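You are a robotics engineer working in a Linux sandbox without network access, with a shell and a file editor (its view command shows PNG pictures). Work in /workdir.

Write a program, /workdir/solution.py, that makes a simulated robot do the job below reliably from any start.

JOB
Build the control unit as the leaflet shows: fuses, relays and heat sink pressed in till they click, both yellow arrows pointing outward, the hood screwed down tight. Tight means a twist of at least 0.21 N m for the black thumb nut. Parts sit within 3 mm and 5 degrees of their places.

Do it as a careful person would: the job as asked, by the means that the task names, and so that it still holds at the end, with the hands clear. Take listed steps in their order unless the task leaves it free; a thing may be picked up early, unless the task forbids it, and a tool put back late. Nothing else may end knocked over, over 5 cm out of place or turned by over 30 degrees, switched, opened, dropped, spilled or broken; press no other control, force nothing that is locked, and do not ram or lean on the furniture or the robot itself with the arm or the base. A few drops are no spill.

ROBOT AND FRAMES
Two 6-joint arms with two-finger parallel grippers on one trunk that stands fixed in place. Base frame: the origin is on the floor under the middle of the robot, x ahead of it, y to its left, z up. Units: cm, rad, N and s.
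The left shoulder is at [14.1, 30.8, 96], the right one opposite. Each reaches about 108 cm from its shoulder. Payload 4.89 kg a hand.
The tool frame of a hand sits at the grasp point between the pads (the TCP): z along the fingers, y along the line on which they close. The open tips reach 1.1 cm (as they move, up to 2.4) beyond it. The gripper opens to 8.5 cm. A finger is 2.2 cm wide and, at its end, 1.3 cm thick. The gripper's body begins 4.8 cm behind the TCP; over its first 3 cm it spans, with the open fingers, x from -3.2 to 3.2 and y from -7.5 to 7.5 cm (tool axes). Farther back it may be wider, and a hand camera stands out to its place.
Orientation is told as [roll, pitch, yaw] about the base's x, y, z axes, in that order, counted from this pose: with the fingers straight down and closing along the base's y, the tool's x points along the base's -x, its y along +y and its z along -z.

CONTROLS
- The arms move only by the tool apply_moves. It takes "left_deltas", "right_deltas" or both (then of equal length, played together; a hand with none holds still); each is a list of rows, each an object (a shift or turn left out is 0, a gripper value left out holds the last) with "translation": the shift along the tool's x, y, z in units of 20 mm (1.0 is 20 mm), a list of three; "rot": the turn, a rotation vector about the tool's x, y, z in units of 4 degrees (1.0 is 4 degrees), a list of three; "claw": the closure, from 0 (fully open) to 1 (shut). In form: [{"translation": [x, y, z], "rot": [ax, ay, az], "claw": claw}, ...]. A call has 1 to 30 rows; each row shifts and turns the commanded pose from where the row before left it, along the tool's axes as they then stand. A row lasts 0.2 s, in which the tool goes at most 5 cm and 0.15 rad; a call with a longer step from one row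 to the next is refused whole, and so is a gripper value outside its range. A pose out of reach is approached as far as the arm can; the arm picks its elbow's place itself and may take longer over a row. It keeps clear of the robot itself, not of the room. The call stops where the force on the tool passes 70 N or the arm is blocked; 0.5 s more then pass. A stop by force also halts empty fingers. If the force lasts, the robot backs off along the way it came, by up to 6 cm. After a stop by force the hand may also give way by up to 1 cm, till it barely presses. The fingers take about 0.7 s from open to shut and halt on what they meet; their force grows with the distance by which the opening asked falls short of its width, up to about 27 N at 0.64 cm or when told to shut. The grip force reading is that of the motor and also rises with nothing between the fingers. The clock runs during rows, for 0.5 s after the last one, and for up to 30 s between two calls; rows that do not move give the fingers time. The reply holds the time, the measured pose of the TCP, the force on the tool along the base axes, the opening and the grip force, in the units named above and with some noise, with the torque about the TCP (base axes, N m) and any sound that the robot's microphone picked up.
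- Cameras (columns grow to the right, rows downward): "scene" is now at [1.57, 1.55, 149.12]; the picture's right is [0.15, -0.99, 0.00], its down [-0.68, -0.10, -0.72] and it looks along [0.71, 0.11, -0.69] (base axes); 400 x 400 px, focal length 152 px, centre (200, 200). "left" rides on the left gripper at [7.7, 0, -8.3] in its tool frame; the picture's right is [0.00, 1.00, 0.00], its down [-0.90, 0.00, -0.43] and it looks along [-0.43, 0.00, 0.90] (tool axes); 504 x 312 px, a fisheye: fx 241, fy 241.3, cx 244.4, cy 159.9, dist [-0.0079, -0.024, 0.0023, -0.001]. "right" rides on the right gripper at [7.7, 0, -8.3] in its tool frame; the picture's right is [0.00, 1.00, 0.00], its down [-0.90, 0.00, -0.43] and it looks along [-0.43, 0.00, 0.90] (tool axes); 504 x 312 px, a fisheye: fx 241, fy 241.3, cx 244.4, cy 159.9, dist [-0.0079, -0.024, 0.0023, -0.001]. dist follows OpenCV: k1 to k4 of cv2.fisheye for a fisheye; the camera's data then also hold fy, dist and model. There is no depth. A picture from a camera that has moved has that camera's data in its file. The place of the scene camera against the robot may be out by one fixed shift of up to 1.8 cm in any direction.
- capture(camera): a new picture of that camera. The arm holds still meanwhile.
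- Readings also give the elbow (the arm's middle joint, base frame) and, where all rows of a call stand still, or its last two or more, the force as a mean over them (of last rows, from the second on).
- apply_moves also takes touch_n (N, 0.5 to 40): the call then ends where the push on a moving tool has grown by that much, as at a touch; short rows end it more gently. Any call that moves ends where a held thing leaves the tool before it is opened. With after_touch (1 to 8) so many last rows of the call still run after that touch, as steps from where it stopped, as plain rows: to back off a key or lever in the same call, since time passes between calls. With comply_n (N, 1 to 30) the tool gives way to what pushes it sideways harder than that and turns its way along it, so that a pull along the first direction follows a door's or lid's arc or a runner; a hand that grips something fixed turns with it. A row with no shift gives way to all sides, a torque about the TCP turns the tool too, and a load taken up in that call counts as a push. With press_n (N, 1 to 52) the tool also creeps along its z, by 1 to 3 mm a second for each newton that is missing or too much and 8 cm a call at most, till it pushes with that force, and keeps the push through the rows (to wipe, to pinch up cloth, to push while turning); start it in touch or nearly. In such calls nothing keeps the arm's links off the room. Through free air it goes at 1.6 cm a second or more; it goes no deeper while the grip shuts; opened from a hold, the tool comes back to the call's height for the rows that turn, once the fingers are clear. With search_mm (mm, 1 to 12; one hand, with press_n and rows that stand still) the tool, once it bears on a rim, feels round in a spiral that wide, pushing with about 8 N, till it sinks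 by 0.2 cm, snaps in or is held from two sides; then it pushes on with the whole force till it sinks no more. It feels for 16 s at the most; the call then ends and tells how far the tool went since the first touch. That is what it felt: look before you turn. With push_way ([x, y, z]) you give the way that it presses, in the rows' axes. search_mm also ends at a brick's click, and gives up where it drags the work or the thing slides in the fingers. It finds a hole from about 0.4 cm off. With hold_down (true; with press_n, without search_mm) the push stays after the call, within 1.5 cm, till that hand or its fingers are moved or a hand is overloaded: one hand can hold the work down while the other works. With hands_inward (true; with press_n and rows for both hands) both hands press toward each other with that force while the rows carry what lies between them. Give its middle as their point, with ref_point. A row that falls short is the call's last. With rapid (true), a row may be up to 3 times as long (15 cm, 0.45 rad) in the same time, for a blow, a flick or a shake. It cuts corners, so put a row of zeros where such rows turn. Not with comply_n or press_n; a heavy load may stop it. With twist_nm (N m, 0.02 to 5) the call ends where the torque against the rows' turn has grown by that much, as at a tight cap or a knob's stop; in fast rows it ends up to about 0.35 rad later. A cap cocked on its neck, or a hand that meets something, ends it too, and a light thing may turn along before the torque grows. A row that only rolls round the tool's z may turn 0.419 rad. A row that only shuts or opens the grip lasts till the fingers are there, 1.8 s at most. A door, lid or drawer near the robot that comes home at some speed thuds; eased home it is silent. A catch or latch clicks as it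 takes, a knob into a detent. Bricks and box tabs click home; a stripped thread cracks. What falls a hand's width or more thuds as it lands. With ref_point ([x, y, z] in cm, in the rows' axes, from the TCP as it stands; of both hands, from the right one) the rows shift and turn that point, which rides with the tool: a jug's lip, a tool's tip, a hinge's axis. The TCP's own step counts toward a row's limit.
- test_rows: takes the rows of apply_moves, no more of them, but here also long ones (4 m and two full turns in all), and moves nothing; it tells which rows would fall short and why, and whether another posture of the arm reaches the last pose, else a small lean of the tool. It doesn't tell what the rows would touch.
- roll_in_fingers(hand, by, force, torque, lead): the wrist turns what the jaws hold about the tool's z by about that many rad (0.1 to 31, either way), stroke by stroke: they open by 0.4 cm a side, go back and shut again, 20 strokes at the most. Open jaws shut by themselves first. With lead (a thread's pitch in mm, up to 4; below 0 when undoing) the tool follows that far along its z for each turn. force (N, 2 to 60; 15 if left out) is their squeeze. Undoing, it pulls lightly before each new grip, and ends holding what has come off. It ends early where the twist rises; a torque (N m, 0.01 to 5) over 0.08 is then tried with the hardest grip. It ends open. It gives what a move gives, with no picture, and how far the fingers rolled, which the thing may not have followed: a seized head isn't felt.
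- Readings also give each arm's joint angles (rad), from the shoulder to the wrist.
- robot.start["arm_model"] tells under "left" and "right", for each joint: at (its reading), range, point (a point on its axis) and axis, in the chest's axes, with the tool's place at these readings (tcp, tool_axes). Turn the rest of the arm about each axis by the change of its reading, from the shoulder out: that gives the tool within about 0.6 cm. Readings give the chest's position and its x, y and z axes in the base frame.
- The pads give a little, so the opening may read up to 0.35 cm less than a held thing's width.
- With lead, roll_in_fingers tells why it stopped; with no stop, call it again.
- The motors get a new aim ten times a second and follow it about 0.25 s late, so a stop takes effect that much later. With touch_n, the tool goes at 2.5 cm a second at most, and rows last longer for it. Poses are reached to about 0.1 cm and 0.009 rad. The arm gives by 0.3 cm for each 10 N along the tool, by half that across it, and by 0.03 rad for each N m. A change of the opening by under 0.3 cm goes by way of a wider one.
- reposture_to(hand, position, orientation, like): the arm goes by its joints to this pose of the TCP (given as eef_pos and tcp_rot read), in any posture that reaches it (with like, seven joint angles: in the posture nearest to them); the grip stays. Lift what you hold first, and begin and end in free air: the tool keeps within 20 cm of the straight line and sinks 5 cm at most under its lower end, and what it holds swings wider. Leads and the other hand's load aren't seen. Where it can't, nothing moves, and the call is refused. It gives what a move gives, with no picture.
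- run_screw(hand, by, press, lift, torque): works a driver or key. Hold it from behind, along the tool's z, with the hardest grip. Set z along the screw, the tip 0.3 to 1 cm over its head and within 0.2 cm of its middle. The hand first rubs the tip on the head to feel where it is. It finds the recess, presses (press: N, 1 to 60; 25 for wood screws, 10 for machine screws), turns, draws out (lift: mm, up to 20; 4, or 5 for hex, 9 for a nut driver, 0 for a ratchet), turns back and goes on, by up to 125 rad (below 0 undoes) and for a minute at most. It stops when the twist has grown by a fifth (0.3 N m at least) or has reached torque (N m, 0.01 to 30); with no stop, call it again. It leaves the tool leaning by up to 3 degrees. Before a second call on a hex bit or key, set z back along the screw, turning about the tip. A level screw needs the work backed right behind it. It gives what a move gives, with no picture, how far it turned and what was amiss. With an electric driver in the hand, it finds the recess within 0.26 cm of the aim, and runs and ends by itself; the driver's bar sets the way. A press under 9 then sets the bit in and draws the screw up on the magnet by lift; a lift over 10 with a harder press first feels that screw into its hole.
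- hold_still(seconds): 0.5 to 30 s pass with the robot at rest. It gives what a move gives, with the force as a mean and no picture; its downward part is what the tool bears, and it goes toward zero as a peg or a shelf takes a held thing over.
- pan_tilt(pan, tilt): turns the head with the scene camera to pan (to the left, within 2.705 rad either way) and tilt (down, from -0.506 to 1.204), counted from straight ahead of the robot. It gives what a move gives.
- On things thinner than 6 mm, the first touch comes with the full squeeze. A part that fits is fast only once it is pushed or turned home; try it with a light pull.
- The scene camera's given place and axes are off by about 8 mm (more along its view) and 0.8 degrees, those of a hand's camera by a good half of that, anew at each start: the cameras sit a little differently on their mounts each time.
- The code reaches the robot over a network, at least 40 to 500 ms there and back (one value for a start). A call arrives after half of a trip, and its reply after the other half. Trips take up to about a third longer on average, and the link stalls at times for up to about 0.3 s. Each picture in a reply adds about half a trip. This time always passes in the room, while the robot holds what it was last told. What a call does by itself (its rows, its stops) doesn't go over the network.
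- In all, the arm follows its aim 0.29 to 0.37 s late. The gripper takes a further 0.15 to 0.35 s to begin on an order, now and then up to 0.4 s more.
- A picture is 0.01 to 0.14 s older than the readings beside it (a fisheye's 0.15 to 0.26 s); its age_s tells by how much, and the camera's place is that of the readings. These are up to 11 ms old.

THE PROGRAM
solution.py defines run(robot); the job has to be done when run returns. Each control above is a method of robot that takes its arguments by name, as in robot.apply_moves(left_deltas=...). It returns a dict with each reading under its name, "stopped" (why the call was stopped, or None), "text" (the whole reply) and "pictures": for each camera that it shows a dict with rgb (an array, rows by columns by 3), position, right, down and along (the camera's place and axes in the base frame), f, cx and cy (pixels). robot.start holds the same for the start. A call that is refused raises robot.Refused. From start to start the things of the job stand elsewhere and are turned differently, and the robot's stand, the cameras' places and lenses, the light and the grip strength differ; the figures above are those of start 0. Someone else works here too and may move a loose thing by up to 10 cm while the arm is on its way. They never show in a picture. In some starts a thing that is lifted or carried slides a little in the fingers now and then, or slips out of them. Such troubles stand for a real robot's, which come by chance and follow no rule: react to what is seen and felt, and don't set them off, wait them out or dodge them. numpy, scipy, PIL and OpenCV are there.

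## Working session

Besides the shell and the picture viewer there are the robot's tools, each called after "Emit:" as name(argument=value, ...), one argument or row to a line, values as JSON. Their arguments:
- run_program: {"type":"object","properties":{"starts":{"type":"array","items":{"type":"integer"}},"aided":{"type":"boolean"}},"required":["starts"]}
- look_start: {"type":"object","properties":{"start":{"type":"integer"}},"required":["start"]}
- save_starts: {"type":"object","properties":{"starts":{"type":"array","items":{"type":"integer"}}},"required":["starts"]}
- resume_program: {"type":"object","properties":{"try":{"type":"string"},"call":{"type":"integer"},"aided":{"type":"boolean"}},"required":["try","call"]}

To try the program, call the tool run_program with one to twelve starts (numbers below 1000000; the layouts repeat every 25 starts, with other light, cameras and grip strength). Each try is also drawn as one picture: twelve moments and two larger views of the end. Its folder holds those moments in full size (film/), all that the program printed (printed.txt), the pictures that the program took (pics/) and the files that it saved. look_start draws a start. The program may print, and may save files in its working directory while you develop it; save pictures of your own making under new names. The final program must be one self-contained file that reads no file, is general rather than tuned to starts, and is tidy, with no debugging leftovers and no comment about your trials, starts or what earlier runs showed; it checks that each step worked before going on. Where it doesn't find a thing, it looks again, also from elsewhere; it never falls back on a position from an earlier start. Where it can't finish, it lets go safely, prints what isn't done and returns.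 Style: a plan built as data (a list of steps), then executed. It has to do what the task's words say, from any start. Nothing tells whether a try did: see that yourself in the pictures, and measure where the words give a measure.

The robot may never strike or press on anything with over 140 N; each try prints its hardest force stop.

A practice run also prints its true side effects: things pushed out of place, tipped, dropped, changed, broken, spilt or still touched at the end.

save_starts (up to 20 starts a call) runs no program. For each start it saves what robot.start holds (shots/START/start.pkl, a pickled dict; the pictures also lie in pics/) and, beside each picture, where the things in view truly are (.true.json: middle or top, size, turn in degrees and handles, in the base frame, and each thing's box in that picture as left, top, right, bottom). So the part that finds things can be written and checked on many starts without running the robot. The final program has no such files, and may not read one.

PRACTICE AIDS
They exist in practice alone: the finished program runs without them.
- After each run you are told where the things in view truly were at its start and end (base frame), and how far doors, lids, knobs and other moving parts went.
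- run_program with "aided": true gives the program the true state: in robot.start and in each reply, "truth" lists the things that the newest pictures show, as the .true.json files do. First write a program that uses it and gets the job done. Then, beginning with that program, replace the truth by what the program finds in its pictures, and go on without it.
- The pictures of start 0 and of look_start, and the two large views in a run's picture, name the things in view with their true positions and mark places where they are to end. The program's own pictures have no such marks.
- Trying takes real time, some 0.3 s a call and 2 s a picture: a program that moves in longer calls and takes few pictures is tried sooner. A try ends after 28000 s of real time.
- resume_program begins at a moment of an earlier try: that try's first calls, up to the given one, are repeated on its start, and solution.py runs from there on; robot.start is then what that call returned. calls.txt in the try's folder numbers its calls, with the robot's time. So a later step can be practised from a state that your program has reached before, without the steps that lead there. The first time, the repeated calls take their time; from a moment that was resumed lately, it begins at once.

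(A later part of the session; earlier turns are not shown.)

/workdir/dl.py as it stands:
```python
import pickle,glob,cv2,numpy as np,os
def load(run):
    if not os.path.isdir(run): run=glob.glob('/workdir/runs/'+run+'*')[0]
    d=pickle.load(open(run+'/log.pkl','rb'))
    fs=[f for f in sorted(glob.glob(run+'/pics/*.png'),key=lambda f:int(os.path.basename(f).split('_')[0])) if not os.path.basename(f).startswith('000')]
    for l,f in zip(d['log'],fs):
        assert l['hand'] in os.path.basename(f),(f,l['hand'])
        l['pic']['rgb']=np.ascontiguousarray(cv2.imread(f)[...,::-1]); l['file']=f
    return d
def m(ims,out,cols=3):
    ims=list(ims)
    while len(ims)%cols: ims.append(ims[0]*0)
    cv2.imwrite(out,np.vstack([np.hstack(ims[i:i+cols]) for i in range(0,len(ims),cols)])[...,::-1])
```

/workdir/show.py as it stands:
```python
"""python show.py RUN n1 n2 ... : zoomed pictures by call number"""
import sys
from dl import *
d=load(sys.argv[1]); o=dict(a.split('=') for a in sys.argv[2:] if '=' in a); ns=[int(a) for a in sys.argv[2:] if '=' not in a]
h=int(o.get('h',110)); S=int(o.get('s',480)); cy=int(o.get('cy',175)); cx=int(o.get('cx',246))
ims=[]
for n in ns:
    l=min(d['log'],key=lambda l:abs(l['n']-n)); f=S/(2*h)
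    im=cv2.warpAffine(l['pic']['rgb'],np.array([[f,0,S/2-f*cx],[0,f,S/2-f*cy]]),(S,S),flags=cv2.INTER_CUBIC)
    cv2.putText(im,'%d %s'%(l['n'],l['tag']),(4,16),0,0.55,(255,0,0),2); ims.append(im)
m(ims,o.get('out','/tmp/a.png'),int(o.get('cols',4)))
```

Emit:
run_program(
  starts=[17,2,5,30],
  aided=true,
)

```text
start 17: the program ran to its end; ended at 148 s after 64 calls; force stops 0; side effects: none; picture: runs/012_start17/film.png
truly, at the start (base frame, cm): control board middle [69.6, 45.3, 75.4], turned 100.0 degrees; white spacer middle [79.3, 64.2, 74.6], turned -30.0 degrees; white spacer middle [80.3, 35.3, 74.6], turned 169.0 degrees; white spacer middle [63.1, 29.7, 74.6], turned 107.0 degrees; cooling fan middle [86.3, 16.1, 76.5], turned 72.0 degrees; mains inlet middle [64.4, 16.5, 75.6], turned 58.0 degrees; clear hood middle [78.3, -12.3, 78.7], turned -93.0 degrees; cartridge fuse middle [88.6, 39.2, 75.3], turned -56.0 degrees; plug-in relay middle [85.4, 55.7, 75.2], turned 163.0 degrees; plug-in relay middle [78.7, 57.7, 75.2], turned 109.0 degrees; heat sink middle [92.6, 29.9, 75.2], turned -89.0 degrees; black thumb nut middle [84.8, 10.8, 74.9], turned 23.0 degrees; black thumb nut middle [66.7, -10.7, 74.9], turned -160.0 degrees; steel chassis middle [74.7, 21.0, 77.9], turned -90.0 degrees
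truly, at the end (base frame, cm): control board middle [69.6, 45.3, 75.4], turned 100.0 degrees; white spacer middle [79.3, 64.2, 74.6], turned -30.0 degrees; white spacer middle [73.6, 20.9, 75.3], turned 108.0 degrees; white spacer middle [70.7, 27.0, 75.3], turned 47.0 degrees; cooling fan middle [86.3, 16.1, 76.5], turned 72.0 degrees; mains inlet middle [64.4, 16.5, 75.6], turned 58.0 degrees; clear hood middle [78.3, -12.3, 78.7], turned -93.0 degrees; cartridge fuse middle [88.6, 39.2, 75.3], turned -56.0 degrees; cartridge fuse middle [92.5, 41.9, 75.3], turned -56.0 degrees; plug-in relay middle [78.7, 57.7, 75.2], turned 109.0 degrees; heat sink middle [92.6, 29.9, 75.2], turned -89.0 degrees; black thumb nut middle [84.8, 10.8, 74.9], turned 23.0 degrees; black thumb nut middle [66.7, -10.7, 74.9], turned -160.0 degrees; steel chassis middle [74.7, 21.0, 77.9], turned -90.0 degrees; fuse rest middle [90.5, 40.5, 74.6], turned -56.0 degrees; leaflet middle [111.5, 9.7, 87.3], turned -89.0 degrees
0.     0.     0.   ] truth-est [ 0.07 -0.04 -0.01] yaw -0.0 tilt 0
[37 96s held spacer] comfort 0.504 1.180
[39 102s seat spacer] hold 1.160 0.193 0.328 [-0.06   0.014 -0.002 -0.     0.    -0.   ] truth-est [ 0.03  0.02 -0.03] yaw -0.0 tilt 0
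[39 102s seat spacer] host 0.557 [-0.025 -0.009  0.     0.     0.    -0.001]
[39 102s seat spacer] align [-0.127  0.015  0.014 -0.002  0.    -0.001]
[41 104s seat spacer] hold 1.160 0.315 0.335 [-0.023  0.008 -0.005  0.     0.001 -0.   ] truth-est [-0.02  0.05 -0.06] yaw 0.0 tilt 0
[41 104s seat spacer] host 0.548 [ 0.021 -0.014  0.     0.     0.    -0.001]
[41 104s seat spacer] align [-0.047  0.04  -0.01  -0.003  0.    -0.002]
[42 108s seat spacer] lowered stopped in row 15: TOUCH 0.062 [ 0.2  0.  -0.2] tq: [-0.02, -0.01, -0.01] | w: 1.16 | ff: 40.7
[44 111s lowered spacer] eased 0.062 [-0.4 -1.2 -0.2]
[49 119s done spacer] done 0.214 [-0.007 -0.008 -0.107  0.022 -0.015  0.   ] truth-est [0.03 0.01 0.02] yaw -0.0 tilt 0
======== step 1 spacer call 49 clock 119.2 cpu 22
[51 124s hover spacer] hover sink 0.7/8 
[52 129s hover spacer] grasp left 1.180 0.000 -0.957
[54 132s close spacer] close look 0.503 [ 0.019 -0.035  0.     0.     0.     0.   ] truth-est [ 0.11  0.11 -0.05] yaw -0.0 tilt 0
[57 137s close spacer] gripped 1.120 [-0.6  0.1  1.2] [-0.043 -0.008 -0.104 -0.001  0.004 -0.001]
[59 139s held spacer] hold 1.120 0.296 0.300 [-0.032 -0.004  0.003  0.    -0.    -0.   ] truth-est [ 0.08 -0.02  0.01] yaw -0.0 tilt 1
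[59 139s held spacer] comfort 0.646 1.180
[60 144s seat spacer] TROUBLE stopped in row 16: the held thing left the tool; the commanded pose is now the measured one
Traceback (most recent call last):
  File "solution.py", line 1453, in run
    _run(SPY)
    ~~~~^^^^^
  File "solution.py", line 1338, in run
    builder.carry_out(step)
    ~~~~~~~~~~~~~~~~~^^^^^^
  File "solution.py", line 1326, in carry_out
    self.insert(self.take(step), step)
    ~~~~~~~~~~~^^^^^^^^^^^^^^^^^^^^^^^
  File "solution.py", line 1267, in insert
    self.travel(arm, raised(goal, lift))
    ~~~~~~~~~~~^^^^^^^^^^^^^^^^^^^^^^^^^
  File "solution.py", line 1008, in travel
    self.expect_free(arm.move(*way, step=3.0, rest=3))
    ~~~~~~~~~~~~~~~~^^^^^^^^^^^^^^^^^^^^^^^^^^^^^^^^^^
  File "solution.py", line 1013, in expect_free
    raise Trouble(stop)
<run_path>.Trouble: stopped in row 16 (left hand): the held thing left the tool; the commanded pose is now the measured one

real 131 s, cpu 23 s, calls 64, pictures 23, clock 148.0

start 2: the program ran to its end; ended at 516 s after 307 calls; force stops 0; side effects: none; picture: runs/012_start2/film.png
truly, at the start (base frame, cm): control board middle [48.5, -20.5, 75.4], turned 169.0 degrees; white spacer middle [54.6, -8.8, 74.6], turned 32.0 degrees; white spacer middle [92.7, -59.3, 74.6], turned -5.0 degrees; white spacer middle [89.9, -44.0, 74.6], turned 98.0 degrees; white spacer middle [86.2, -18.6, 74.6], turned -112.0 degrees; cooling fan middle [91.5, -29.9, 76.5], turned 60.0 degrees; mains inlet middle [87.0, -53.1, 75.6], turned 172.0 degrees; clear hood middle [105.5, -43.2, 78.7], turned -39.0 degrees; cartridge fuse middle [69.5, -16.9, 75.3], turned -38.0 degrees; cartridge fuse middle [72.4, -13.1, 75.3],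 turned -38.0 degrees; plug-in relay middle [73.4, -4.1, 75.2], turned 100.0 degrees; heat sink middle [63.5, -22.5, 75.2], turned 76.0 degrees; black thumb nut middle [91.0, -67.4, 74.9], turned 118.0 degrees; black thumb nut middle [98.8, -75.9, 74.9], turned 130.0 degrees; fuse rest middle [70.9, -15.1, 74.6], turned -38.0 degrees; steel chassis middle [73.3, -38.4, 77.9], turned -45.0 degrees
truly, at the end (base frame, cm): control board middle [73.0, -38.6, 77.3], turned -48.0 degrees; white spacer middle [72.1, -31.4, 75.3], turned 19.0 degrees; white spacer middle [74.0, -45.7, 75.3], turned -3.0 degrees; white spacer middle [66.1, -36.7, 75.3], turned 65.0 degrees; cooling fan middle [91.5, -29.9, 76.5], turned 60.0 degrees; mains inlet middle [87.0, -53.1, 75.6], turned 172.0 degrees; clear hood middle [105.5, -43.2, 78.7], turned -39.0 degrees; cartridge fuse middle [75.4, -41.5, 77.5], turned -34.0 degrees; cartridge fuse middle [73.3, -43.4, 77.2], turned -48.0 degrees; plug-in relay middle [73.4, -4.1, 75.2], turned 100.0 degrees; heat sink middle [77.5, -39.2, 77.3], turned 132.0 degrees; black thumb nut middle [91.0, -67.4, 74.9], turned 118.0 degrees; black thumb nut middle [98.8, -75.9, 74.9], turned 130.0 degrees; fuse rest middle [70.8, -15.1, 74.6], turned -37.0 degrees; leaflet middle [100.9, -7.8, 87.3], turned -46.0 degrees; steel chassis middle [73.0, -38.6, 77.9], turned -48.0 degrees
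]
[274 470s seat relay] align [-0.014  0.035  0.063 -0.005 -0.002  0.002]
[275 473s seat relay] SOUND {'heard': 'snap'}
[275 473s seat relay] lowered stopped in row 8: TOUCH 0.079 [-0.2  1.1 -1.3] tq: [0.06, 0.03, -0.01] | w: 2.12 | ff: 29.9 | heard: snap
[277 476s lowered relay] pressed 8 None 0.048 [-1.8 -1.1  8.5] mf: [-1.94, 0.18, 7.96] | tq: [0.02, 0.06, -0.03] | w: 2.12 | ff: 29.7
[279 478s pressed relay] pressed 12 None 0.037 [-0.6  0.  12.5] mf: [-0.92, -0.18, 11.47] | tq: [0.02, 0.13, -0.04] | w: 2.09 | ff: 29.2
[281 481s pressed relay] pressed 16 None 0.038 [-2.3  2.3 14.2] mf: [-1.19, 1.07, 15.31] | tq: [0.02, 0.17, -0.1] | w: 2.09 | ff: 29.6
[283 484s pressed relay] pressed 20 None 0.028 [-2.   2.1 19.7] mf: [-2.56, 1.55, 19.44] | tq: [0.06, 0.2, -0.05] | w: 2.09 | ff: 29.9
[285 487s pressed relay] pressed 26 None 0.016 [-4.5  1.7 26.6] mf: [-4.22, 1.88, 25.48] | tq: [0.05, 0.12, -0.1] | w: 2.09 | ff: 29.9
[287 490s pressed relay] pressed 36 None -0.517 [-5.1 -1.7 35. ] mf: [-4.42, -0.2, 32.32] | tq: [0.04, 0.14, -0.06] | w: 2.09 | ff: 29.5
[289 492s pressed relay] eased -0.525 [ 2.3 -2.   2.3]
[294 499s done relay] done 0.523 [-0.04   0.152  0.322  0.054 -0.038  0.028] truth-est [-0.01  0.02  0.01] yaw 0.2 tilt 0
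======== step 9 relay call 294 clock 499.1 cpu 43
[295 504s hover relay] TROUBLE right hand out of reach, approached as far as the arm can
[299 509s hover relay] TROUBLE right hand out of reach, approached as far as the arm can
[303 513s hover relay] TROUBLE right hand out of reach, approached as far as the arm can
Traceback (most recent call last):
  File "solution.py", line 1453, in run
    _run(SPY)
    ~~~~^^^^^
  File "solution.py", line 1338, in run
    builder.carry_out(step)
    ~~~~~~~~~~~~~~~~~^^^^^^
  File "solution.py", line 1326, in carry_out
    self.insert(self.take(step), step)
                ~~~~~~~~~^^^^^^
  File "solution.py", line 1315, in take
    self.pick(arm, thing, step)
    ~~~~~~~~~^^^^^^^^^^^^^^^^^^
  File "solution.py", line 1193, in pick
    self.travel(arm, arm.drawn_in(raised(hover, lift)))
    ~~~~~~~~~~~^^^^^^^^^^^^^^^^^^^^^^^^^^^^^^^^^^^^^^^^
  File "solution.py", line 1008, in travel
    self.expect_free(arm.move(*way, step=3.0, rest=3))
    ~~~~~~~~~~~~~~~~^^^^^^^^^^^^^^^^^^^^^^^^^^^^^^^^^^
  File "solution.py", line 1013, in expect_free
    raise Trouble(stop)
<run_path>.Trouble: right hand out of reach, approached as far as the arm can

real 601 s, cpu 42 s, calls 307, pictures 107, clock 516.2

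start 5: the program ran to its end; ended at 451 s after 272 calls; force stops 0; side effects: none; picture: runs/012_start5/film.png
truly, at the start (base frame, cm): control board middle [73.3, 54.6, 75.4], turned -167.0 degrees; white spacer middle [84.8, 20.2, 74.6], turned 87.0 degrees; white spacer middle [89.4, 30.4, 74.6], turned 98.0 degrees; white spacer middle [70.2, 3.0, 74.6], turned 164.0 degrees; white spacer middle [83.6, 47.4, 74.6], turned -149.0 degrees; cooling fan middle [70.5, -22.1, 76.5], turned -46.0 degrees; mains inlet middle [90.2, -15.6, 75.6], turned 91.0 degrees; clear hood middle [93.9, 3.2, 78.7], turned 86.0 degrees; cartridge fuse middle [87.8, 41.4, 75.3], turned -92.0 degrees; cartridge fuse middle [92.6, 41.2, 75.3], turned -92.0 degrees; plug-in relay middle [81.2, 40.5, 75.2], turned -88.0 degrees; plug-in relay middle [66.8, 43.3, 75.2], turned -99.0 degrees; heat sink middle [91.4, 55.0, 75.2], turned -2.0 degrees; black thumb nut middle [67.2, -12.8, 74.9], turned 35.0 degrees; black thumb nut middle [74.4, -0.1, 74.9], turned -78.0 degrees; steel chassis middle [74.7, 21.0, 77.9], turned -90.0 degrees
truly, at the end (base frame, cm): control board middle [74.7, 21.0, 77.3], turned -91.0 degrees; cooling fan middle [70.5, -22.1, 76.5], turned -46.0 degrees; mains inlet middle [90.2, -15.6, 75.6], turned 91.0 degrees; clear hood middle [93.9, 3.2, 78.7], turned 86.0 degrees; cartridge fuse middle [74.1, 17.4, 76.9], turned 89.0 degrees; cartridge fuse middle [71.6, 17.4, 76.9], turned 89.0 degrees; plug-in relay middle [81.0, 40.8, 75.2], turned -90.0 degrees; plug-in relay middle [66.8, 43.3, 75.2], turned -99.0 degrees; heat sink middle [77.6, 17.6, 77.3], turned -91.0 degrees; black thumb nut middle [67.2, -12.8, 74.9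], turned 35.0 degrees; black thumb nut middle [74.4, -0.1, 74.9], turned -78.0 degrees; fuse rest middle [90.3, 41.3, 74.6], turned -93.0 degrees; steel chassis middle [74.7, 21.0, 77.9], turned -90.0 degrees; leaflet middle [116.4, 13.2, 87.3], turned -91.0 degrees
wered sink] pressed 8 None 0.133 [-1.1  0.8  7.6] mf: [-1.53, 0.61, 7.17] | tq: [-0.12, 0.17, 0.0] | w: 2.19 | ff: 30.9
[242 408s pressed sink] pressed 12 None 0.109 [-4.4  0.6 11.1] mf: [-3.2, 0.72, 11.35] | tq: [-0.06, 0.22, 0.03] | w: 2.19 | ff: 31.0
[244 410s pressed sink] pressed 16 None 0.091 [-5.5  0.6 15.3] mf: [-4.56, 1.04, 15.07] | tq: [-0.08, 0.24, 0.02] | w: 2.19 | ff: 31.0
[246 413s pressed sink] pressed 20 None 0.087 [-4.2 -1.  19.5] mf: [-5.85, 0.87, 19.32] | tq: [-0.1, 0.22, 0.0] | w: 2.19 | ff: 30.8
[248 416s pressed sink] pressed 26 None 0.075 [-8.   0.1 25.1] mf: [-7.07, -0.3, 24.95] | tq: [-0.04, 0.25, 0.02] | w: 2.19 | ff: 30.5
[250 419s pressed sink] pressed 36 None -0.684 [-10.7   0.2  34.3] mf: [-9.43, 0.32, 31.77] | tq: [0.02, 0.42, 0.0] | w: 2.19 | ff: 31.0
[252 420s pressed sink] SOUND {'heard': 'pop'}
[252 420s pressed sink] eased -0.632 [-0.4  0.4  0.8]
[257 427s done sink] done 0.614 [-0.067 -0.072  0.066 -0.035  0.003 -0.006] truth-est [-0.07  0.04  0.12] yaw -0.6 tilt 0
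======== step 8 relay call 257 clock 427.4 cpu 44
[260 437s hover relay] grasp left 2.100 0.000 -1.444
[262 439s close relay] close look 0.689 [ 0.002  0.004  0.     0.     0.    -0.002] truth-est [-0.02 -0.08  0.01] yaw 0.2 tilt 0
[265 444s close relay] gripped 2.110 [-0.2 -0.3  0. ] [ 0.03   0.05  -0.024 -0.001 -0.003  0.003]
[267 445s held relay] hold 2.110 0.539 0.610 [-0.065  0.019  0.002  0.     0.     0.001] truth-est [-0.   -0.05  0.02] yaw -0.6 tilt 0
[267 445s held relay] comfort 0.805 2.100
[268 448s seat relay] TROUBLE stopped in row 7: the held thing left the tool; the commanded pose is now the measured one
Traceback (most recent call last):
  File "solution.py", line 1453, in run
    _run(SPY)
    ~~~~^^^^^
  File "solution.py", line 1338, in run
    builder.carry_out(step)
    ~~~~~~~~~~~~~~~~~^^^^^^
  File "solution.py", line 1326, in carry_out
    self.insert(self.take(step), step)
    ~~~~~~~~~~~^^^^^^^^^^^^^^^^^^^^^^^
  File "solution.py", line 1267, in insert
    self.travel(arm, raised(goal, lift))
    ~~~~~~~~~~~^^^^^^^^^^^^^^^^^^^^^^^^^
  File "solution.py", line 1008, in travel
    self.expect_free(arm.move(*way, step=3.0, rest=3))
    ~~~~~~~~~~~~~~~~^^^^^^^^^^^^^^^^^^^^^^^^^^^^^^^^^^
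  File "solution.py", line 1013, in expect_free
    raise Trouble(stop)
<run_path>.Trouble: stopped in row 7 (left hand): the held thing left the tool; the commanded pose is now the measured one

real 467 s, cpu 45 s, calls 272, pictures 93, clock 451.2

start 30: the program ran to its end; ended at 961 s after 455 calls; force stops 0; side effects: none; picture: runs/012_start30/film.png
truly, at the start (base frame, cm): control board middle [73.3, 54.6, 75.4], turned -167.0 degrees; white spacer middle [70.2, 3.0, 74.6], turned 164.0 degrees; white spacer middle [83.6, 47.4, 74.6], turned -149.0 degrees; cooling fan middle [70.5, -22.1, 76.5], turned -46.0 degrees; mains inlet middle [90.2, -15.6, 75.6], turned 91.0 degrees; clear hood middle [93.9, 3.2, 78.7], turned 86.0 degrees; cartridge fuse middle [87.8, 41.4, 75.3], turned -92.0 degrees; cartridge fuse middle [92.6, 41.2, 75.3], turned -92.0 degrees; plug-in relay middle [81.2, 40.5, 75.2], turned -88.0 degrees; plug-in relay middle [66.8, 43.3, 75.2], turned -99.0 degrees; heat sink middle [91.4, 55.0, 75.2], turned -2.0 degrees; black thumb nut middle [67.2, -12.8, 74.9], turned 35.0 degrees; black thumb nut middle [74.4, -0.1, 74.9], turned -78.0 degrees; steel chassis middle [74.7, 21.0, 77.9], turned -90.0 degrees; fuse rest middle [90.1, 41.3, 74.6], turned -92.0 degrees
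truly, at the end (base frame, cm): control board middle [74.7, 20.8, 77.3], turned -90.0 degrees; cooling fan middle [74.6, 30.6, 77.2], turned -90.0 degrees; mains inlet middle [74.6, 11.3, 76.3], turned -90.0 degrees; clear hood middle [74.6, 20.9, 79.4], turned 90.0 degrees; cartridge fuse middle [74.2, 17.2, 77.0], turned 90.0 degrees; cartridge fuse middle [71.7, 17.1, 77.2], turned 90.0 degrees; plug-in relay middle [76.7, 25.7, 77.3], turned 90.0 degrees; plug-in relay middle [72.7, 25.7, 77.3], turned 90.0 degrees; heat sink middle [77.6, 17.4, 77.4], turned -90.0 degrees; black thumb nut middle [78.7, 12.2, 82.2], turned 54.0 degrees; black thumb nut middle [70.2, 29.6, 81.6], turned -37.0 degrees; steel chassis middle [74.6, 20.9, 77.9], turned -90.0 degrees; fuse rest middle [90.2, 41.2, 74.6], turned -93.0 degrees; leaflet middle [116.4, 13.2, 87.3], turned -91.0 degrees
 [ 0.2  0.2 -0.7] mf: [0.03, 0.0, 0.14] | tq: [0.01, 0.0, 0.0] | w: 0.0 | ff: 18.3 | fingers rolled: 0.0 | strokes: 0 | stopped: the jaws are shut, and hold nothing
[433 923s done nut] done 0.669 [-0.052  0.095  0.189  0.009  0.007 -0.   ] truth-est [-0.06 -0.    0.34] yaw 0.0 tilt 0
======== step 14 nut call 433 clock 923.3 cpu 74
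[436 934s hover nut] grasp left 2.760 0.000 -0.043
[438 936s close nut] close look 0.617 [ 0.026 -0.023  0.     0.     0.     0.   ] truth-est [ 0.02 -0.04 -0.02] yaw 0.0 tilt 0
[441 942s close nut] gripped 2.810 [ 0.  -0.4 -0.2] [ 0.143  0.111 -0.    -0.001  0.     0.   ]
[443 943s held nut] hold 2.810 0.550 0.558 [-0.013  0.007  0.037 -0.     0.001 -0.   ] truth-est [0.07 0.01 0.01] yaw -0.0 tilt 1
[443 943s held nut] comfort 0.885 2.760
[445 948s seat nut] hold 2.810 0.468 0.476 [-0.024  0.     0.034  0.     0.    -0.   ] truth-est [ 0.05  0.02 -0.02] yaw 0.0 tilt 1
[445 948s seat nut] host 0.149 [0.032 0.016 0.    0.    0.    0.004]
[445 948s seat nut] align [ 0.057 -0.01  -0.225 -0.003 -0.001  0.002]
[447 950s seat nut] hold 2.810 0.476 0.480 [-0.017  0.004  0.031  0.     0.    -0.   ] truth-est [ 0.03 -0.01  0.06] yaw -0.0 tilt 1
[447 950s seat nut] host 0.000 [0. 0. 0. 0. 0. 0.]
[447 950s seat nut] align [-0.25  -0.088 -0.607 -0.003 -0.002  0.001]
[449 952s seat nut] hold 2.810 0.441 0.443 [-0.011  0.008  0.022  0.     0.    -0.   ] truth-est [-0.01  0.05  0.06] yaw -0.0 tilt 1
[449 952s seat nut] host 0.000 [0. 0. 0. 0. 0. 0.]
[449 952s seat nut] align [-0.616 -0.063 -1.265 -0.003 -0.     0.023]
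[451 957s seat nut] TROUBLE stopped in row 4: TOUCH
Traceback (most recent call last):
  File "solution.py", line 1453, in run
    _run(SPY)
    ~~~~^^^^^
  File "solution.py", line 1338, in run
    builder.carry_out(step)
    ~~~~~~~~~~~~~~~~~^^^^^^
  File "solution.py", line 1326, in carry_out
    self.insert(self.take(step), step)
    ~~~~~~~~~~~^^^^^^^^^^^^^^^^^^^^^^^
  File "solution.py", line 1270, in insert
    self.expect_free(arm.move(raised(arm.pose, entry + 0.5 - above_seat()), step=0.5, touch_n=6, rest=3))
    ~~~~~~~~~~~~~~~~^^^^^^^^^^^^^^^^^^^^^^^^^^^^^^^^^^^^^^^^^^^^^^^^^^^^^^^^^^^^^^^^^^^^^^^^^^^^^^^^^^^^^
  File "solution.py", line 1013, in expect_free
    raise Trouble(stop)
<run_path>.Trouble: stopped in row 4 (left hand): the force on the tool changed by as much as was asked; the commanded pose now lies on the row's line, as far along as the tool got

real 882 s, cpu 78 s, calls 455, pictures 156, clock 960.8
```

```bash
cd /workdir && grep -v -E "\] (hold|host|close look|grasp|gripped|comfort|align) " runs/012_start30/printed.txt | cut -c1-250 | sed -n '1,140p'
```

```text
[12 25s survey] survey board 0.7/1; spacer 0.4/0; spacer 0.7/-0; fan 0.4/1; inlet 0.4/-1; hood 1.1/0; fuse 1.0/-5; fuse 1.1/-3; relay 0.7/-3; relay 0.5/-0; sink 0.8/-3; nut 0.5/0; nut 0.6/0; rest 1.0/1; chassis 0.5/0; **EXTRA leaflet [105.6  13.2  74
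[27 68s calibrate] calibration left [ 0.232  0.211 -0.886 -0.011  0.001  0.004 -0.25   0.344  0.018  0.004] 0.589 7
======== step 0 spacer call 27 clock 68.0 cpu 17
[29 76s hover spacer] hover board 0.7/1; **MISSED spacer [83.6 47.4 74. ]; hood 1.1/0; **MISSED fuse [87.8 41.4 75.3]; **MISSED fuse [92.6 41.2 75.3]; sink 0.8/-3 
[45 104s seat spacer] lowered stopped in row 5: TOUCH 2.087 [-0.1  0.8 -0.4] tq: [0.0, 0.02, 0.01] | w: 1.21 | ff: 23.5
[47 106s lowered spacer] pushed None 0.151 [-0.2  0.2 -0.2] mf: [-0.37, 0.11, 0.47] | tq: [0.01, 0.0, 0.03] | w: 1.21 | ff: 23.5
[48 108s lowered spacer] eased 0.061 [0.1 0.7 2.3]
[53 116s done spacer] done 0.322 [ 0.07  -0.004  0.102 -0.022 -0.048  0.   ] truth-est [ 0.05 -0.02  0.05] yaw -0.0 tilt 0
======== step 1 spacer call 53 clock 115.8 cpu 21
[55 120s hover spacer] hover board 0.7/1; **MISSED spacer [83.6 47.4 74. ]; hood 1.1/0; **MISSED fuse [87.8 41.4 75.3]; **MISSED fuse [92.6 41.2 75.3]; sink 0.8/-3 
[68 143s seat spacer] lowered stopped in row 5: TOUCH 2.085 [0.2 0.7 0.9] tq: [0.0, 0.03, -0.01] | w: 1.17 | ff: 23.3
[70 146s lowered spacer] pushed None 1.090 [-0.9  0.2  0.5] mf: [-1.32, 0.81, 3.45] | tq: [0.01, 0.01, 0.03] | w: 1.17 | ff: 23.5
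[71 154s lowered spacer] searched stopped in row 6: it sank and bears again, or is held from two sides; the commanded pose is now the measured one 0.000 [ 0.1  0.5 -0.1] mf: [-1.07, 0.2, 7.09] | tq: [0.02, 0.01, 0.0] | w: 1.17 | ff: 24.1 | the left t
[73 157s searched spacer] eased 0.003 [ 0.3 -0.3  0.5]
[78 164s done spacer] done 0.517 [-0.05  -0.111 -0.03   0.007 -0.029 -0.   ] truth-est [ 0.   -0.15  0.05] yaw -0.0 tilt 0
======== step 2 spacer call 78 clock 164.0 cpu 28
[80 168s hover spacer] hover board 0.7/1; hood 1.1/0; sink 0.4/-88 
[96 194s seat spacer] lowered stopped in row 5: TOUCH 2.111 [ 0.1 -0.5  0.6] tq: [0.01, 0.01, 0.03] | w: 1.17 | ff: 23.5
[98 196s lowered spacer] pushed None 1.579 [-3.9  2.4  1.3] mf: [-2.47, 1.44, 5.02] | tq: [0.05, 0.09, -0.01] | w: 1.14 | ff: 23.7
[99 216s lowered spacer] searched None -0.141 [-10.8   0.5   6.9] mf: [-1.47, 0.57, 6.51] | tq: [0.01, 0.23, -0.04] | w: 1.11 | ff: 23.3 | the left tool went since the first touch: [-0.01, -0.04, -0.2]
[101 218s searched spacer] eased -0.111 [-6.2  1.9  2.6]
[106 227s done spacer] done 0.412 [ 0.032 -0.016  0.034  0.008 -0.012 -0.   ] truth-est [ 0.07 -0.05  0.05] yaw 0.0 tilt 0
======== step 3 spacer call 106 clock 226.6 cpu 31
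[108 231s hover spacer] hover hood 1.1/0; **MISSED sink [91.4 55.  74. ] 
[124 257s seat spacer] lowered stopped in row 5: TOUCH 2.094 [-0.7 -0.4 -0.6] tq: [0.01, -0.02, 0.02] | w: 1.19 | ff: 24.5
[126 260s lowered spacer] pushed None 0.524 [-0.4 -0.4  0.4] mf: [-0.65, -0.13, 1.92] | tq: [0.01, -0.01, 0.0] | w: 1.19 | ff: 23.3
[127 266s lowered spacer] searched stopped in row 6: it sank and bears again, or is held from two sides; the commanded pose is now the measured one 0.052 [-0.4  0.1  0.7] mf: [-0.68, -0.22, 7.36] | tq: [-0.05, -0.02, 0.01] | w: 1.19 | ff: 23.9 | the 
[129 268s searched spacer] eased 0.053 [ 0.4  0.2 -0.4]
[134 275s done spacer] done 0.528 [-0.008 -0.048 -0.17   0.012 -0.    -0.   ] truth-est [ 0.03 -0.02  0.05] yaw -0.0 tilt 0
======== step 4 board call 134 clock 275.2 cpu 35
[136 279s hover board] hover hood 1.1/0; **MISSED sink [91.4 55.  74. ] 
[152 306s seat board] lowered stopped in row 10: TOUCH 0.008 [-0.2 -0.9  0.7] tq: [0.07, -0.02, 0.0] | w: 2.81 | ff: 24.0
[154 309s lowered board] eased 0.007 [-0.3  0.6 -0.3]
[159 316s done board] done 0.605 [ 0.051  0.098 -0.02  -0.001  0.01  -0.003] truth-est [0.11 0.08 0.05] yaw -0.0 tilt 0
======== step 5 fuse call 159 clock 315.7 cpu 38
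[161 319s hover fuse] hover hood 1.1/0; **MISSED sink [91.4 55.  74. ]; leaflet 1.1/0 
[176 344s seat fuse] lowered stopped in row 6: TOUCH 0.368 [ 0.2 -0.4 -0.1] tq: [-0.03, -0.01, 0.01] | w: 1.02 | ff: 23.7
[178 347s lowered fuse] pressed 8 None 0.250 [-1.8 -0.4  8.7] mf: [-1.44, 0.3, 7.31] | tq: [0.04, 0.02, 0.03] | w: 1.02 | ff: 23.5
[180 350s pressed fuse] SOUND {'heard': 'snap'}
[180 350s pressed fuse] pressed 12 None -0.046 [-3.2 -0.9 10.8] mf: [-2.03, -0.79, 9.97] | tq: [0.0, 0.03, 0.01] | w: 1.02 | ff: 24.0 | heard: snap
[182 352s pressed fuse] eased -0.044 [ 1.4 -0.3 -0.4]
[187 360s done fuse] done 0.272 [-0.    -0.019 -0.187 -0.036  0.001  0.006] truth-est [ 0.08  0.11 -0.06] yaw 0.1 tilt 7
======== step 6 fuse call 187 clock 359.7 cpu 40
[189 366s hover fuse] hover hood 1.1/0; **MISSED sink [91.4 55.  74. ]; leaflet 1.1/0 
[202 390s seat fuse] lowered stopped in row 6: TOUCH 0.404 [-0.5  0.4  0.3] tq: [0.0, 0.03, -0.01] | w: 1.0 | ff: 23.7
[204 392s lowered fuse] pressed 8 None 0.264 [-2.8  0.7  9. ] mf: [-1.84, 0.57, 7.36] | tq: [0.02, 0.02, 0.04] | w: 1.0 | ff: 24.0
[206 396s pressed fuse] pressed 12 None 0.197 [-3.4  0.8 13.2] mf: [-3.3, 0.93, 11.36] | tq: [0.0, 0.1, -0.01] | w: 1.0 | ff: 24.4
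[208 398s pressed fuse] pressed 16 None 0.191 [-5.2  1.8 17.5] mf: [-4.81, 1.59, 15.84] | tq: [-0.08, 0.11, 0.04] | w: 1.0 | ff: 24.4
[210 402s pressed fuse] pressed 20 None 0.168 [-5.4  1.6 19.8] mf: [-5.92, 2.04, 19.36] | tq: [-0.1, 0.11, 0.01] | w: 1.0 | ff: 23.9
[212 404s pressed fuse] pressed 26 None 0.157 [-8.3  3.6 25.2] mf: [-7.94, 2.61, 25.31] | tq: [-0.13, 0.16, 0.04] | w: 1.0 | ff: 23.7
[214 408s pressed fuse] pressed 36 None 0.146 [-10.7   3.   35.8] mf: [-11.02, 3.54, 35.15] | tq: [-0.21, 0.22, -0.01] | w: 1.0 | ff: 23.7
[216 410s pressed fuse] eased 0.201 [-1.5  0.8  2.7]
[221 417s done fuse] done 0.301 [ 0.017 -0.097  0.119  0.028  0.002 -0.012] truth-est [ 0.08 -0.1   0.24] yaw 0.2 tilt 5
======== step 7 sink call 221 clock 417.2 cpu 42
[232 446s search] search leaflet 1.1/0 {'leaflet': 1, 'chassis': 1, 'hood': 1, 'rest': 1, 'inlet': 1, 'relay': 2, 'fan': 1, 'nut': 2, 'spacer': 4, 'board': 1, 'fuse': 2, 'sink': 1}
[246 479s seat sink] SOUND {'heard': 'snap'}
[246 479s seat sink] lowered stopped in row 8: TOUCH 0.126 [ 0.6  0.2 -0.2] tq: [-0.1, -0.08, 0.02] | w: 2.19 | ff: 23.8 | heard: snap
[248 482s lowered sink] pressed 8 None 0.098 [-2.3 -0.1  7.9] mf: [-2.45, 0.82, 7.22] | tq: [-0.09, 0.05, 0.03] | w: 2.19 | ff: 23.6
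[250 485s pressed sink] pressed 12 None 0.082 [-3.9  1.7 12.3] mf: [-3.41, 1.19, 11.47] | tq: [-0.06, 0.08, 0.02] | w: 2.19 | ff: 24.3
[252 488s pressed sink] pressed 16 None 0.081 [-4.6  1.5 16.2] mf: [-4.68, 1.21, 15.64] | tq: [-0.05, 0.1, 0.0] | w: 2.19 | ff: 23.4
[254 491s pressed sink] pressed 20 None 0.069 [-5.6  1.4 19.9] mf: [-5.83, 1.65, 19.2] | tq: [-0.04, 0.18, -0.03] | w: 2.19 | ff: 24.3
[256 494s pressed sink] pressed 26 None -0.762 [-5.4 -0.7 22.7] mf: [-5.67, 0.61, 21.84] | tq: [0.02, 0.16, -0.01] | w: 2.19 | ff: 24.1
[258 497s pressed sink] pressed 36 None -0.791 [-9.5  0.7 35.7] mf: [-8.95, 1.04, 34.64] | tq: [0.03, 0.27, 0.01] | w: 2.19 | ff: 23.8
[260 499s pressed sink] SOUND {'heard': 'pop'}
[260 499s pressed sink] eased -0.731 [ 0.1 -0.4  0.1]
[265 506s done sink] done 0.581 [ 0.009 -0.127 -0.041 -0.024 -0.003 -0.003] truth-est [ 0.04 -0.01  0.09] yaw 0.2 tilt 0
======== step 8 relay call 265 clock 506.1 cpu 51
[267 513s hover relay] hover leaflet 1.1/0 
[280 536s seat relay] lowered stopped in row 5: TOUCH 0.504 [-0.3 -0.2 -0.1] tq: [-0.01, 0.02, 0.05] | w: 2.09 | ff: 23.3
[282 539s lowered relay] SOUND {'heard': 'snap'}
[282 539s lowered relay] pressed 8 None 0.046 [-6.4  0.8  7.4] mf: [-4.24, 0.01, 6.51] | tq: [0.03, 0.16, 0.01] | w: 2.09 | ff: 23.8 | heard: snap
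[284 542s pressed relay] eased 0.054 [-4.  -0.2  1. ]
[289 549s done relay] done 0.562 [-0.047  0.033  0.157 -0.02   0.024 -0.004] truth-est [0.05 0.04 0.09] yaw 0.2 tilt 0
======== step 9 relay call 289 clock 548.7 cpu 52
[303 578s seat relay] lowered stopped in row 6: TOUCH 0.564 [-1.2 -0.2  0.9] tq: [0.01, -0.01, -0.03] | w: 2.08 | ff: 24.1
[305 581s lowered relay] SOUND {'heard': 'snap'}
[305 581s lowered relay] pressed 8 None 0.046 [-2.6  2.   6.8] mf: [-2.49, 2.0, 5.6] | tq: [0.13, 0.06, 0.02] | w: 2.08 | ff: 23.5 | heard: snap
[307 583s pressed relay] eased 0.057 [-1.2  3.4  1.6]
[312 590s done relay] done 0.525 [-0.108 -0.014  0.048 -0.001  0.057  0.004] truth-est [0.04 0.02 0.09] yaw -0.0 tilt 0
======== step 10 inlet call 312 clock 589.8 cpu 54
[314 595s hover inlet] hover leaflet 1.1/0 
[322 608s held inlet] spot [79.726 -9.608 74.018] 1.590
[324 614s held inlet] down [-0.026  0.033  0.011  0.002 -0.002 -0.   ]
[328 624s hover inlet] hover **MISSED inlet [ 90.1 -15.8  76.1]; leaflet 1.1/0 
[345 654s seat inlet] lowered stopped in row 10: TOUCH 0.099 [ 0.8  0.1 -0.4] tq: [0.0, -0.01, 0.0] | w: 2.01 | ff: 23.9
[347 656s lowered inlet] eased 0.102 [0.2 0.6 1. ]
[352 663s done inlet] done 0.584 [ 0.082 -0.02  -0.129 -0.017 -0.018 -0.007] truth-est [0.05 0.04 0.05] yaw 0.2 tilt 0
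======== step 11 fan call 352 clock 663.1 cpu 59
[369 696s seat fan] lowered stopped in row 10: TOUCH 0.082 [-0.6 -0.1  1.6] tq: [0.0, -0.03, 0.04] | w: 1.47 | ff: 24.3
[371 698s lowered fan] eased 0.095 [ 0.7 -0.3  0.1]
[376 706s done fan] done 0.557 [-0.083  0.075  0.135  0.024 -0.009 -0.019] truth-est [ 0.07 -0.06  0.05] yaw 0.1 tilt 0
======== step 12 hood call 376 clock 705.5 cpu 63
[378 710s hover hood] hover leaflet 1.1/0 
[395 740s seat hood] lowered stopped in row 14: TOUCH 0.129 [-0.3  0.8 -2.1] tq: [-0.03, 0.01, 0.0] | w: 1.21 | ff: 23.6
[397 743s lowered hood] eased 0.121 [-0.8  1.1 -1. ]
[402 750s done hood] done 0.630 [ 0.012  0.056  0.134  0.005 -0.001 -0.005] truth-est [0.09 0.04 0.05] yaw 0.1 tilt 0
======== step 13 nut call 402 clock 750.2 cpu 67
[404 754s hover nut] hover leaflet 1.1/0 
[419 782s seat nut] lowered stopped in row 6: TOUCH 1.268 [0.2 0.5 0.1] tq: [0.02, 0.02, -0.01] | w: 2.83 | ff: 23.1
[421 847s lowered nut] rolled 1.072 [-0.6 -0.3 -0.4] mf: [0.12, 0.08, -0.08] | tq: [-0.01, -0.03, 0.02] | w: 4.17 | ff: 0.1 | fingers rolled: 18.326 | strokes: 7
[423 911s rolled nut] rolled 1.320 [-0.3  0.1 -0.3] mf: [-0.84, 0.31, 4.39] | tq: [-0.02, 0.0, 0.01] | w: 0.0 | ff: 18.0 | fingers rolled: 12.566 | strokes: 5 | stopped: the grip shut on nothing
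[425 913s rolled nut] rolled 1.320 [ 0.3 -0.2  0.8] mf: [-0.01, -0.08, 0.12] | tq: [0.01, -0.04, -0.01] | w: 0.0 | ff: 18.0 | fingers rolled: 0.0 | strokes: 0 | stopped: the jaws are shut, and hold nothing
[427 916s rolled nut] rolled 1.321 [ 0.2  0.2 -0.7] mf: [0.03, 0.0, 0.14] | tq: [0.01, 0.0, 0.0] | w: 0.0 | ff: 18.3 | fingers rolled: 0.0 | strokes: 0 | stopped: the jaws are shut, and hold nothing
[433 923s done nut] done 0.669 [-0.052  0.095  0.189  0.009  0.007 -0.   ] truth-est [-0.06 -0.    0.34] yaw 0.0 tilt 0
======== step 14 nut call 433 clock 923.3 cpu 74
[451 957s seat nut] TROUBLE stopped in row 4: TOUCH
Traceback (most recent call last):
  File "solution.py", line 1453, in run
    _run(SPY)
    ~~~~^^^^^
  File "solution.py", line 1338, in run
    builder.carry_out(step)
    ~~~~~~~~~~~~~~~~~^^^^^^
  File "solution.py", line 1326, in carry_out
    self.insert(self.take(step), step)
    ~~~~~~~~~~~^^^^^^^^^^^^^^^^^^^^^^^
  File "solution.py", line 1270, in insert
    self.expect_free(arm.move(raised(arm.pose, entry + 0.5 - above_seat()), step=0.5, touch_n=6, rest=3))
    ~~~~~~~~~~~~~~~~^^^^^^^^^^^^^^^^^^^^^^^^^^^^^^^^^^^^^^^^^^^^^^^^^^^^^^^^^^^^^^^^^^^^^^^^^^^^^^^^^^^^^
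  File "solution.py", line 1013, in expect_free
    raise Trouble(stop)
<run_path>.Trouble: stopped in row 4 (left hand): the force on the tool changed by as much as was asked; the commanded pose now lies on the row's line, as far along as the tool got

real 882 s, cpu 78 s, calls 455, pictures 156, clock 960.8
```

```bash
cd /workdir && python show.py 012_start30 44 46 97 100 203 215 259 265 394 402 418 420 422 424 433 449 s=440; grep -E "^\[(4[0-9]|6[0-9]|9[0-9]|12[0-9]|20[0-2]|19[0-9]|41[0-9]) " runs/012_start30/printed.txt | grep -E "\] (hold|host|align) " | cut -c1-170
```

```text
[41 98s seat spacer] hold 1.210 0.033 0.035 [-0.009  0.001 -0.     0.    -0.    -0.   ] truth-est [ 0.12 -0.13 -0.01] yaw -0.0 tilt 0
[41 98s seat spacer] host 0.559 [0.02  0.001 0.    0.    0.    0.   ]
[41 98s seat spacer] align [ 0.08  -0.025  0.109 -0.004 -0.    -0.   ]
[43 100s seat spacer] hold 1.210 0.010 -0.001 [ 0.003  0.003  0.001  0.     0.    -0.   ] truth-est [ 0.11 -0.13  0.  ] yaw 0.0 tilt 1
[43 100s seat spacer] host 0.548 [-0.015  0.013  0.     0.     0.    -0.001]
[43 100s seat spacer] align [ 0.06  -0.008  0.021  0.005  0.002 -0.001]
[63 136s held spacer] hold 1.170 0.241 0.226 [ 0.013  0.001  0.003 -0.     0.     0.   ] truth-est [0.14 0.01 0.01] yaw 0.0 tilt 0
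[65 139s seat spacer] hold 1.170 0.251 0.261 [-0.015 -0.005  0.004 -0.     0.    -0.   ] truth-est [ 0.11 -0.   -0.06] yaw 0.0 tilt 0
[65 139s seat spacer] host 0.608 [ 0.001  0.003  0.     0.     0.    -0.003]
[65 139s seat spacer] align [ 0.104  0.034 -0.043 -0.001 -0.001 -0.005]
[67 141s seat spacer] hold 1.170 0.265 0.270 [-0.008 -0.004  0.005  0.     0.    -0.   ] truth-est [ 0.1  -0.02 -0.05] yaw 0.0 tilt 0
[67 141s seat spacer] host 0.604 [ 0.004  0.015  0.     0.     0.    -0.001]
[67 141s seat spacer] align [-0.003  0.029 -0.028 -0.001 -0.001 -0.005]
[90 187s seat spacer] hold 1.170 0.255 0.255 [-0.005 -0.004  0.002 -0.    -0.     0.   ] truth-est [ 0.16 -0.01  0.02] yaw 0.0 tilt 0
[90 187s seat spacer] host 0.666 [ 0.006 -0.057  0.     0.     0.     0.002]
[90 187s seat spacer] align [-0.021 -0.265  0.139 -0.002 -0.004 -0.004]
[92 188s seat spacer] hold 1.170 0.192 0.189 [ 0.005  0.005  0.002  0.    -0.    -0.   ] truth-est [ 0.09 -0.02  0.01] yaw -0.0 tilt 0
[92 188s seat spacer] host 0.673 [ 0.005  0.011  0.     0.     0.    -0.001]
[92 188s seat spacer] align [ 0.007 -0.066  0.032 -0.002 -0.004 -0.004]
[94 190s seat spacer] hold 1.170 0.187 0.188 [ 0.001  0.005  0.001 -0.    -0.    -0.   ] truth-est [ 0.06 -0.03  0.01] yaw 0.0 tilt 0
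[94 190s seat spacer] host 0.678 [ 0.011 -0.003  0.     0.     0.     0.   ]
[94 190s seat spacer] align [-0.013 -0.074  0.026 -0.004  0.004  0.004]
[120 252s seat spacer] hold 1.190 0.289 0.314 [-0.032 -0.007  0.005  0.    -0.    -0.   ] truth-est [ 0.12  0.04 -0.07] yaw -0.0 tilt 0
[120 252s seat spacer] host 0.588 [-0.015 -0.001  0.     0.     0.     0.001]
[120 252s seat spacer] align [-0.016  0.06  -0.052  0.     0.002 -0.002]
[122 254s seat spacer] hold 1.190 0.305 0.311 [-0.004 -0.005  0.005 -0.    -0.    -0.   ] truth-est [ 0.11  0.04 -0.07] yaw -0.0 tilt 0
[122 254s seat spacer] host 0.590 [0.001 0.001 0.    0.    0.    0.   ]
[122 254s seat spacer] align [-0.019  0.065 -0.057  0.     0.002 -0.002]
[197 378s held fuse] hold 1.000 0.184 0.367 [ 0.134  0.015  0.018 -0.     0.     0.   ] truth-est [ 0.08  0.05 -0.  ] yaw 0.0 tilt 5
[199 385s seat fuse] hold 1.000 0.261 0.306 [ 0.068 -0.006 -0.004 -0.    -0.    -0.   ] truth-est [ 0.03 -0.01  0.02] yaw 0.0 tilt 5
[199 385s seat fuse] host 0.651 [ 0.032  0.012  0.     0.     0.    -0.   ]
[199 385s seat fuse] align [-0.117 -0.094 -0.124 -0.    -0.002 -0.002]
[201 387s seat fuse] hold 1.000 0.295 0.292 [ 0.005 -0.002 -0.006 -0.    -0.001 -0.   ] truth-est [ 0.03 -0.07  0.02] yaw 0.0 tilt 5
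[201 387s seat fuse] host 0.649 [-0.021 -0.022  0.     0.     0.    -0.001]
[201 387s seat fuse] align [-0.049  0.026 -0.022  0.001 -0.002 -0.004]
[412 771s held nut] hold 2.830 0.550 0.561 [-0.001  0.016  0.028  0.     0.    -0.   ] truth-est [0.02 0.02 0.01] yaw 0.0 tilt 0
[414 776s seat nut] hold 2.830 0.482 0.482 [-0.01   0.001  0.026  0.     0.    -0.   ] truth-est [0.09 0.   0.03] yaw -0.0 tilt 1
[414 776s seat nut] host -0.018 [ 0.091 -0.08   0.     0.     0.    -0.003]
[414 776s seat nut] align [ 0.139 -0.094  0.028 -0.001 -0.004 -0.004]
[416 778s seat nut] hold 2.830 0.483 0.495 [-0.02   0.003  0.031  0.     0.001 -0.   ] truth-est [ 0.05 -0.04  0.04] yaw -0.0 tilt 1
[416 778s seat nut] host -0.003 [-0.011 -0.023  0.     0.     0.    -0.001]
[416 778s seat nut] align [ 0.002 -0.06   0.007 -0.001 -0.005 -0.005]
[418 780s seat nut] hold 2.830 0.494 0.490 [-0.018 -0.001  0.034  0.     0.001  0.   ] truth-est [ 0.04 -0.04  0.07] yaw 0.0 tilt 1
[418 780s seat nut] host 0.023 [-0.003  0.017  0.     0.     0.     0.   ]
[418 780s seat nut] align [-0.001 -0.039 -0.054 -0.001 -0.006 -0.004]
```

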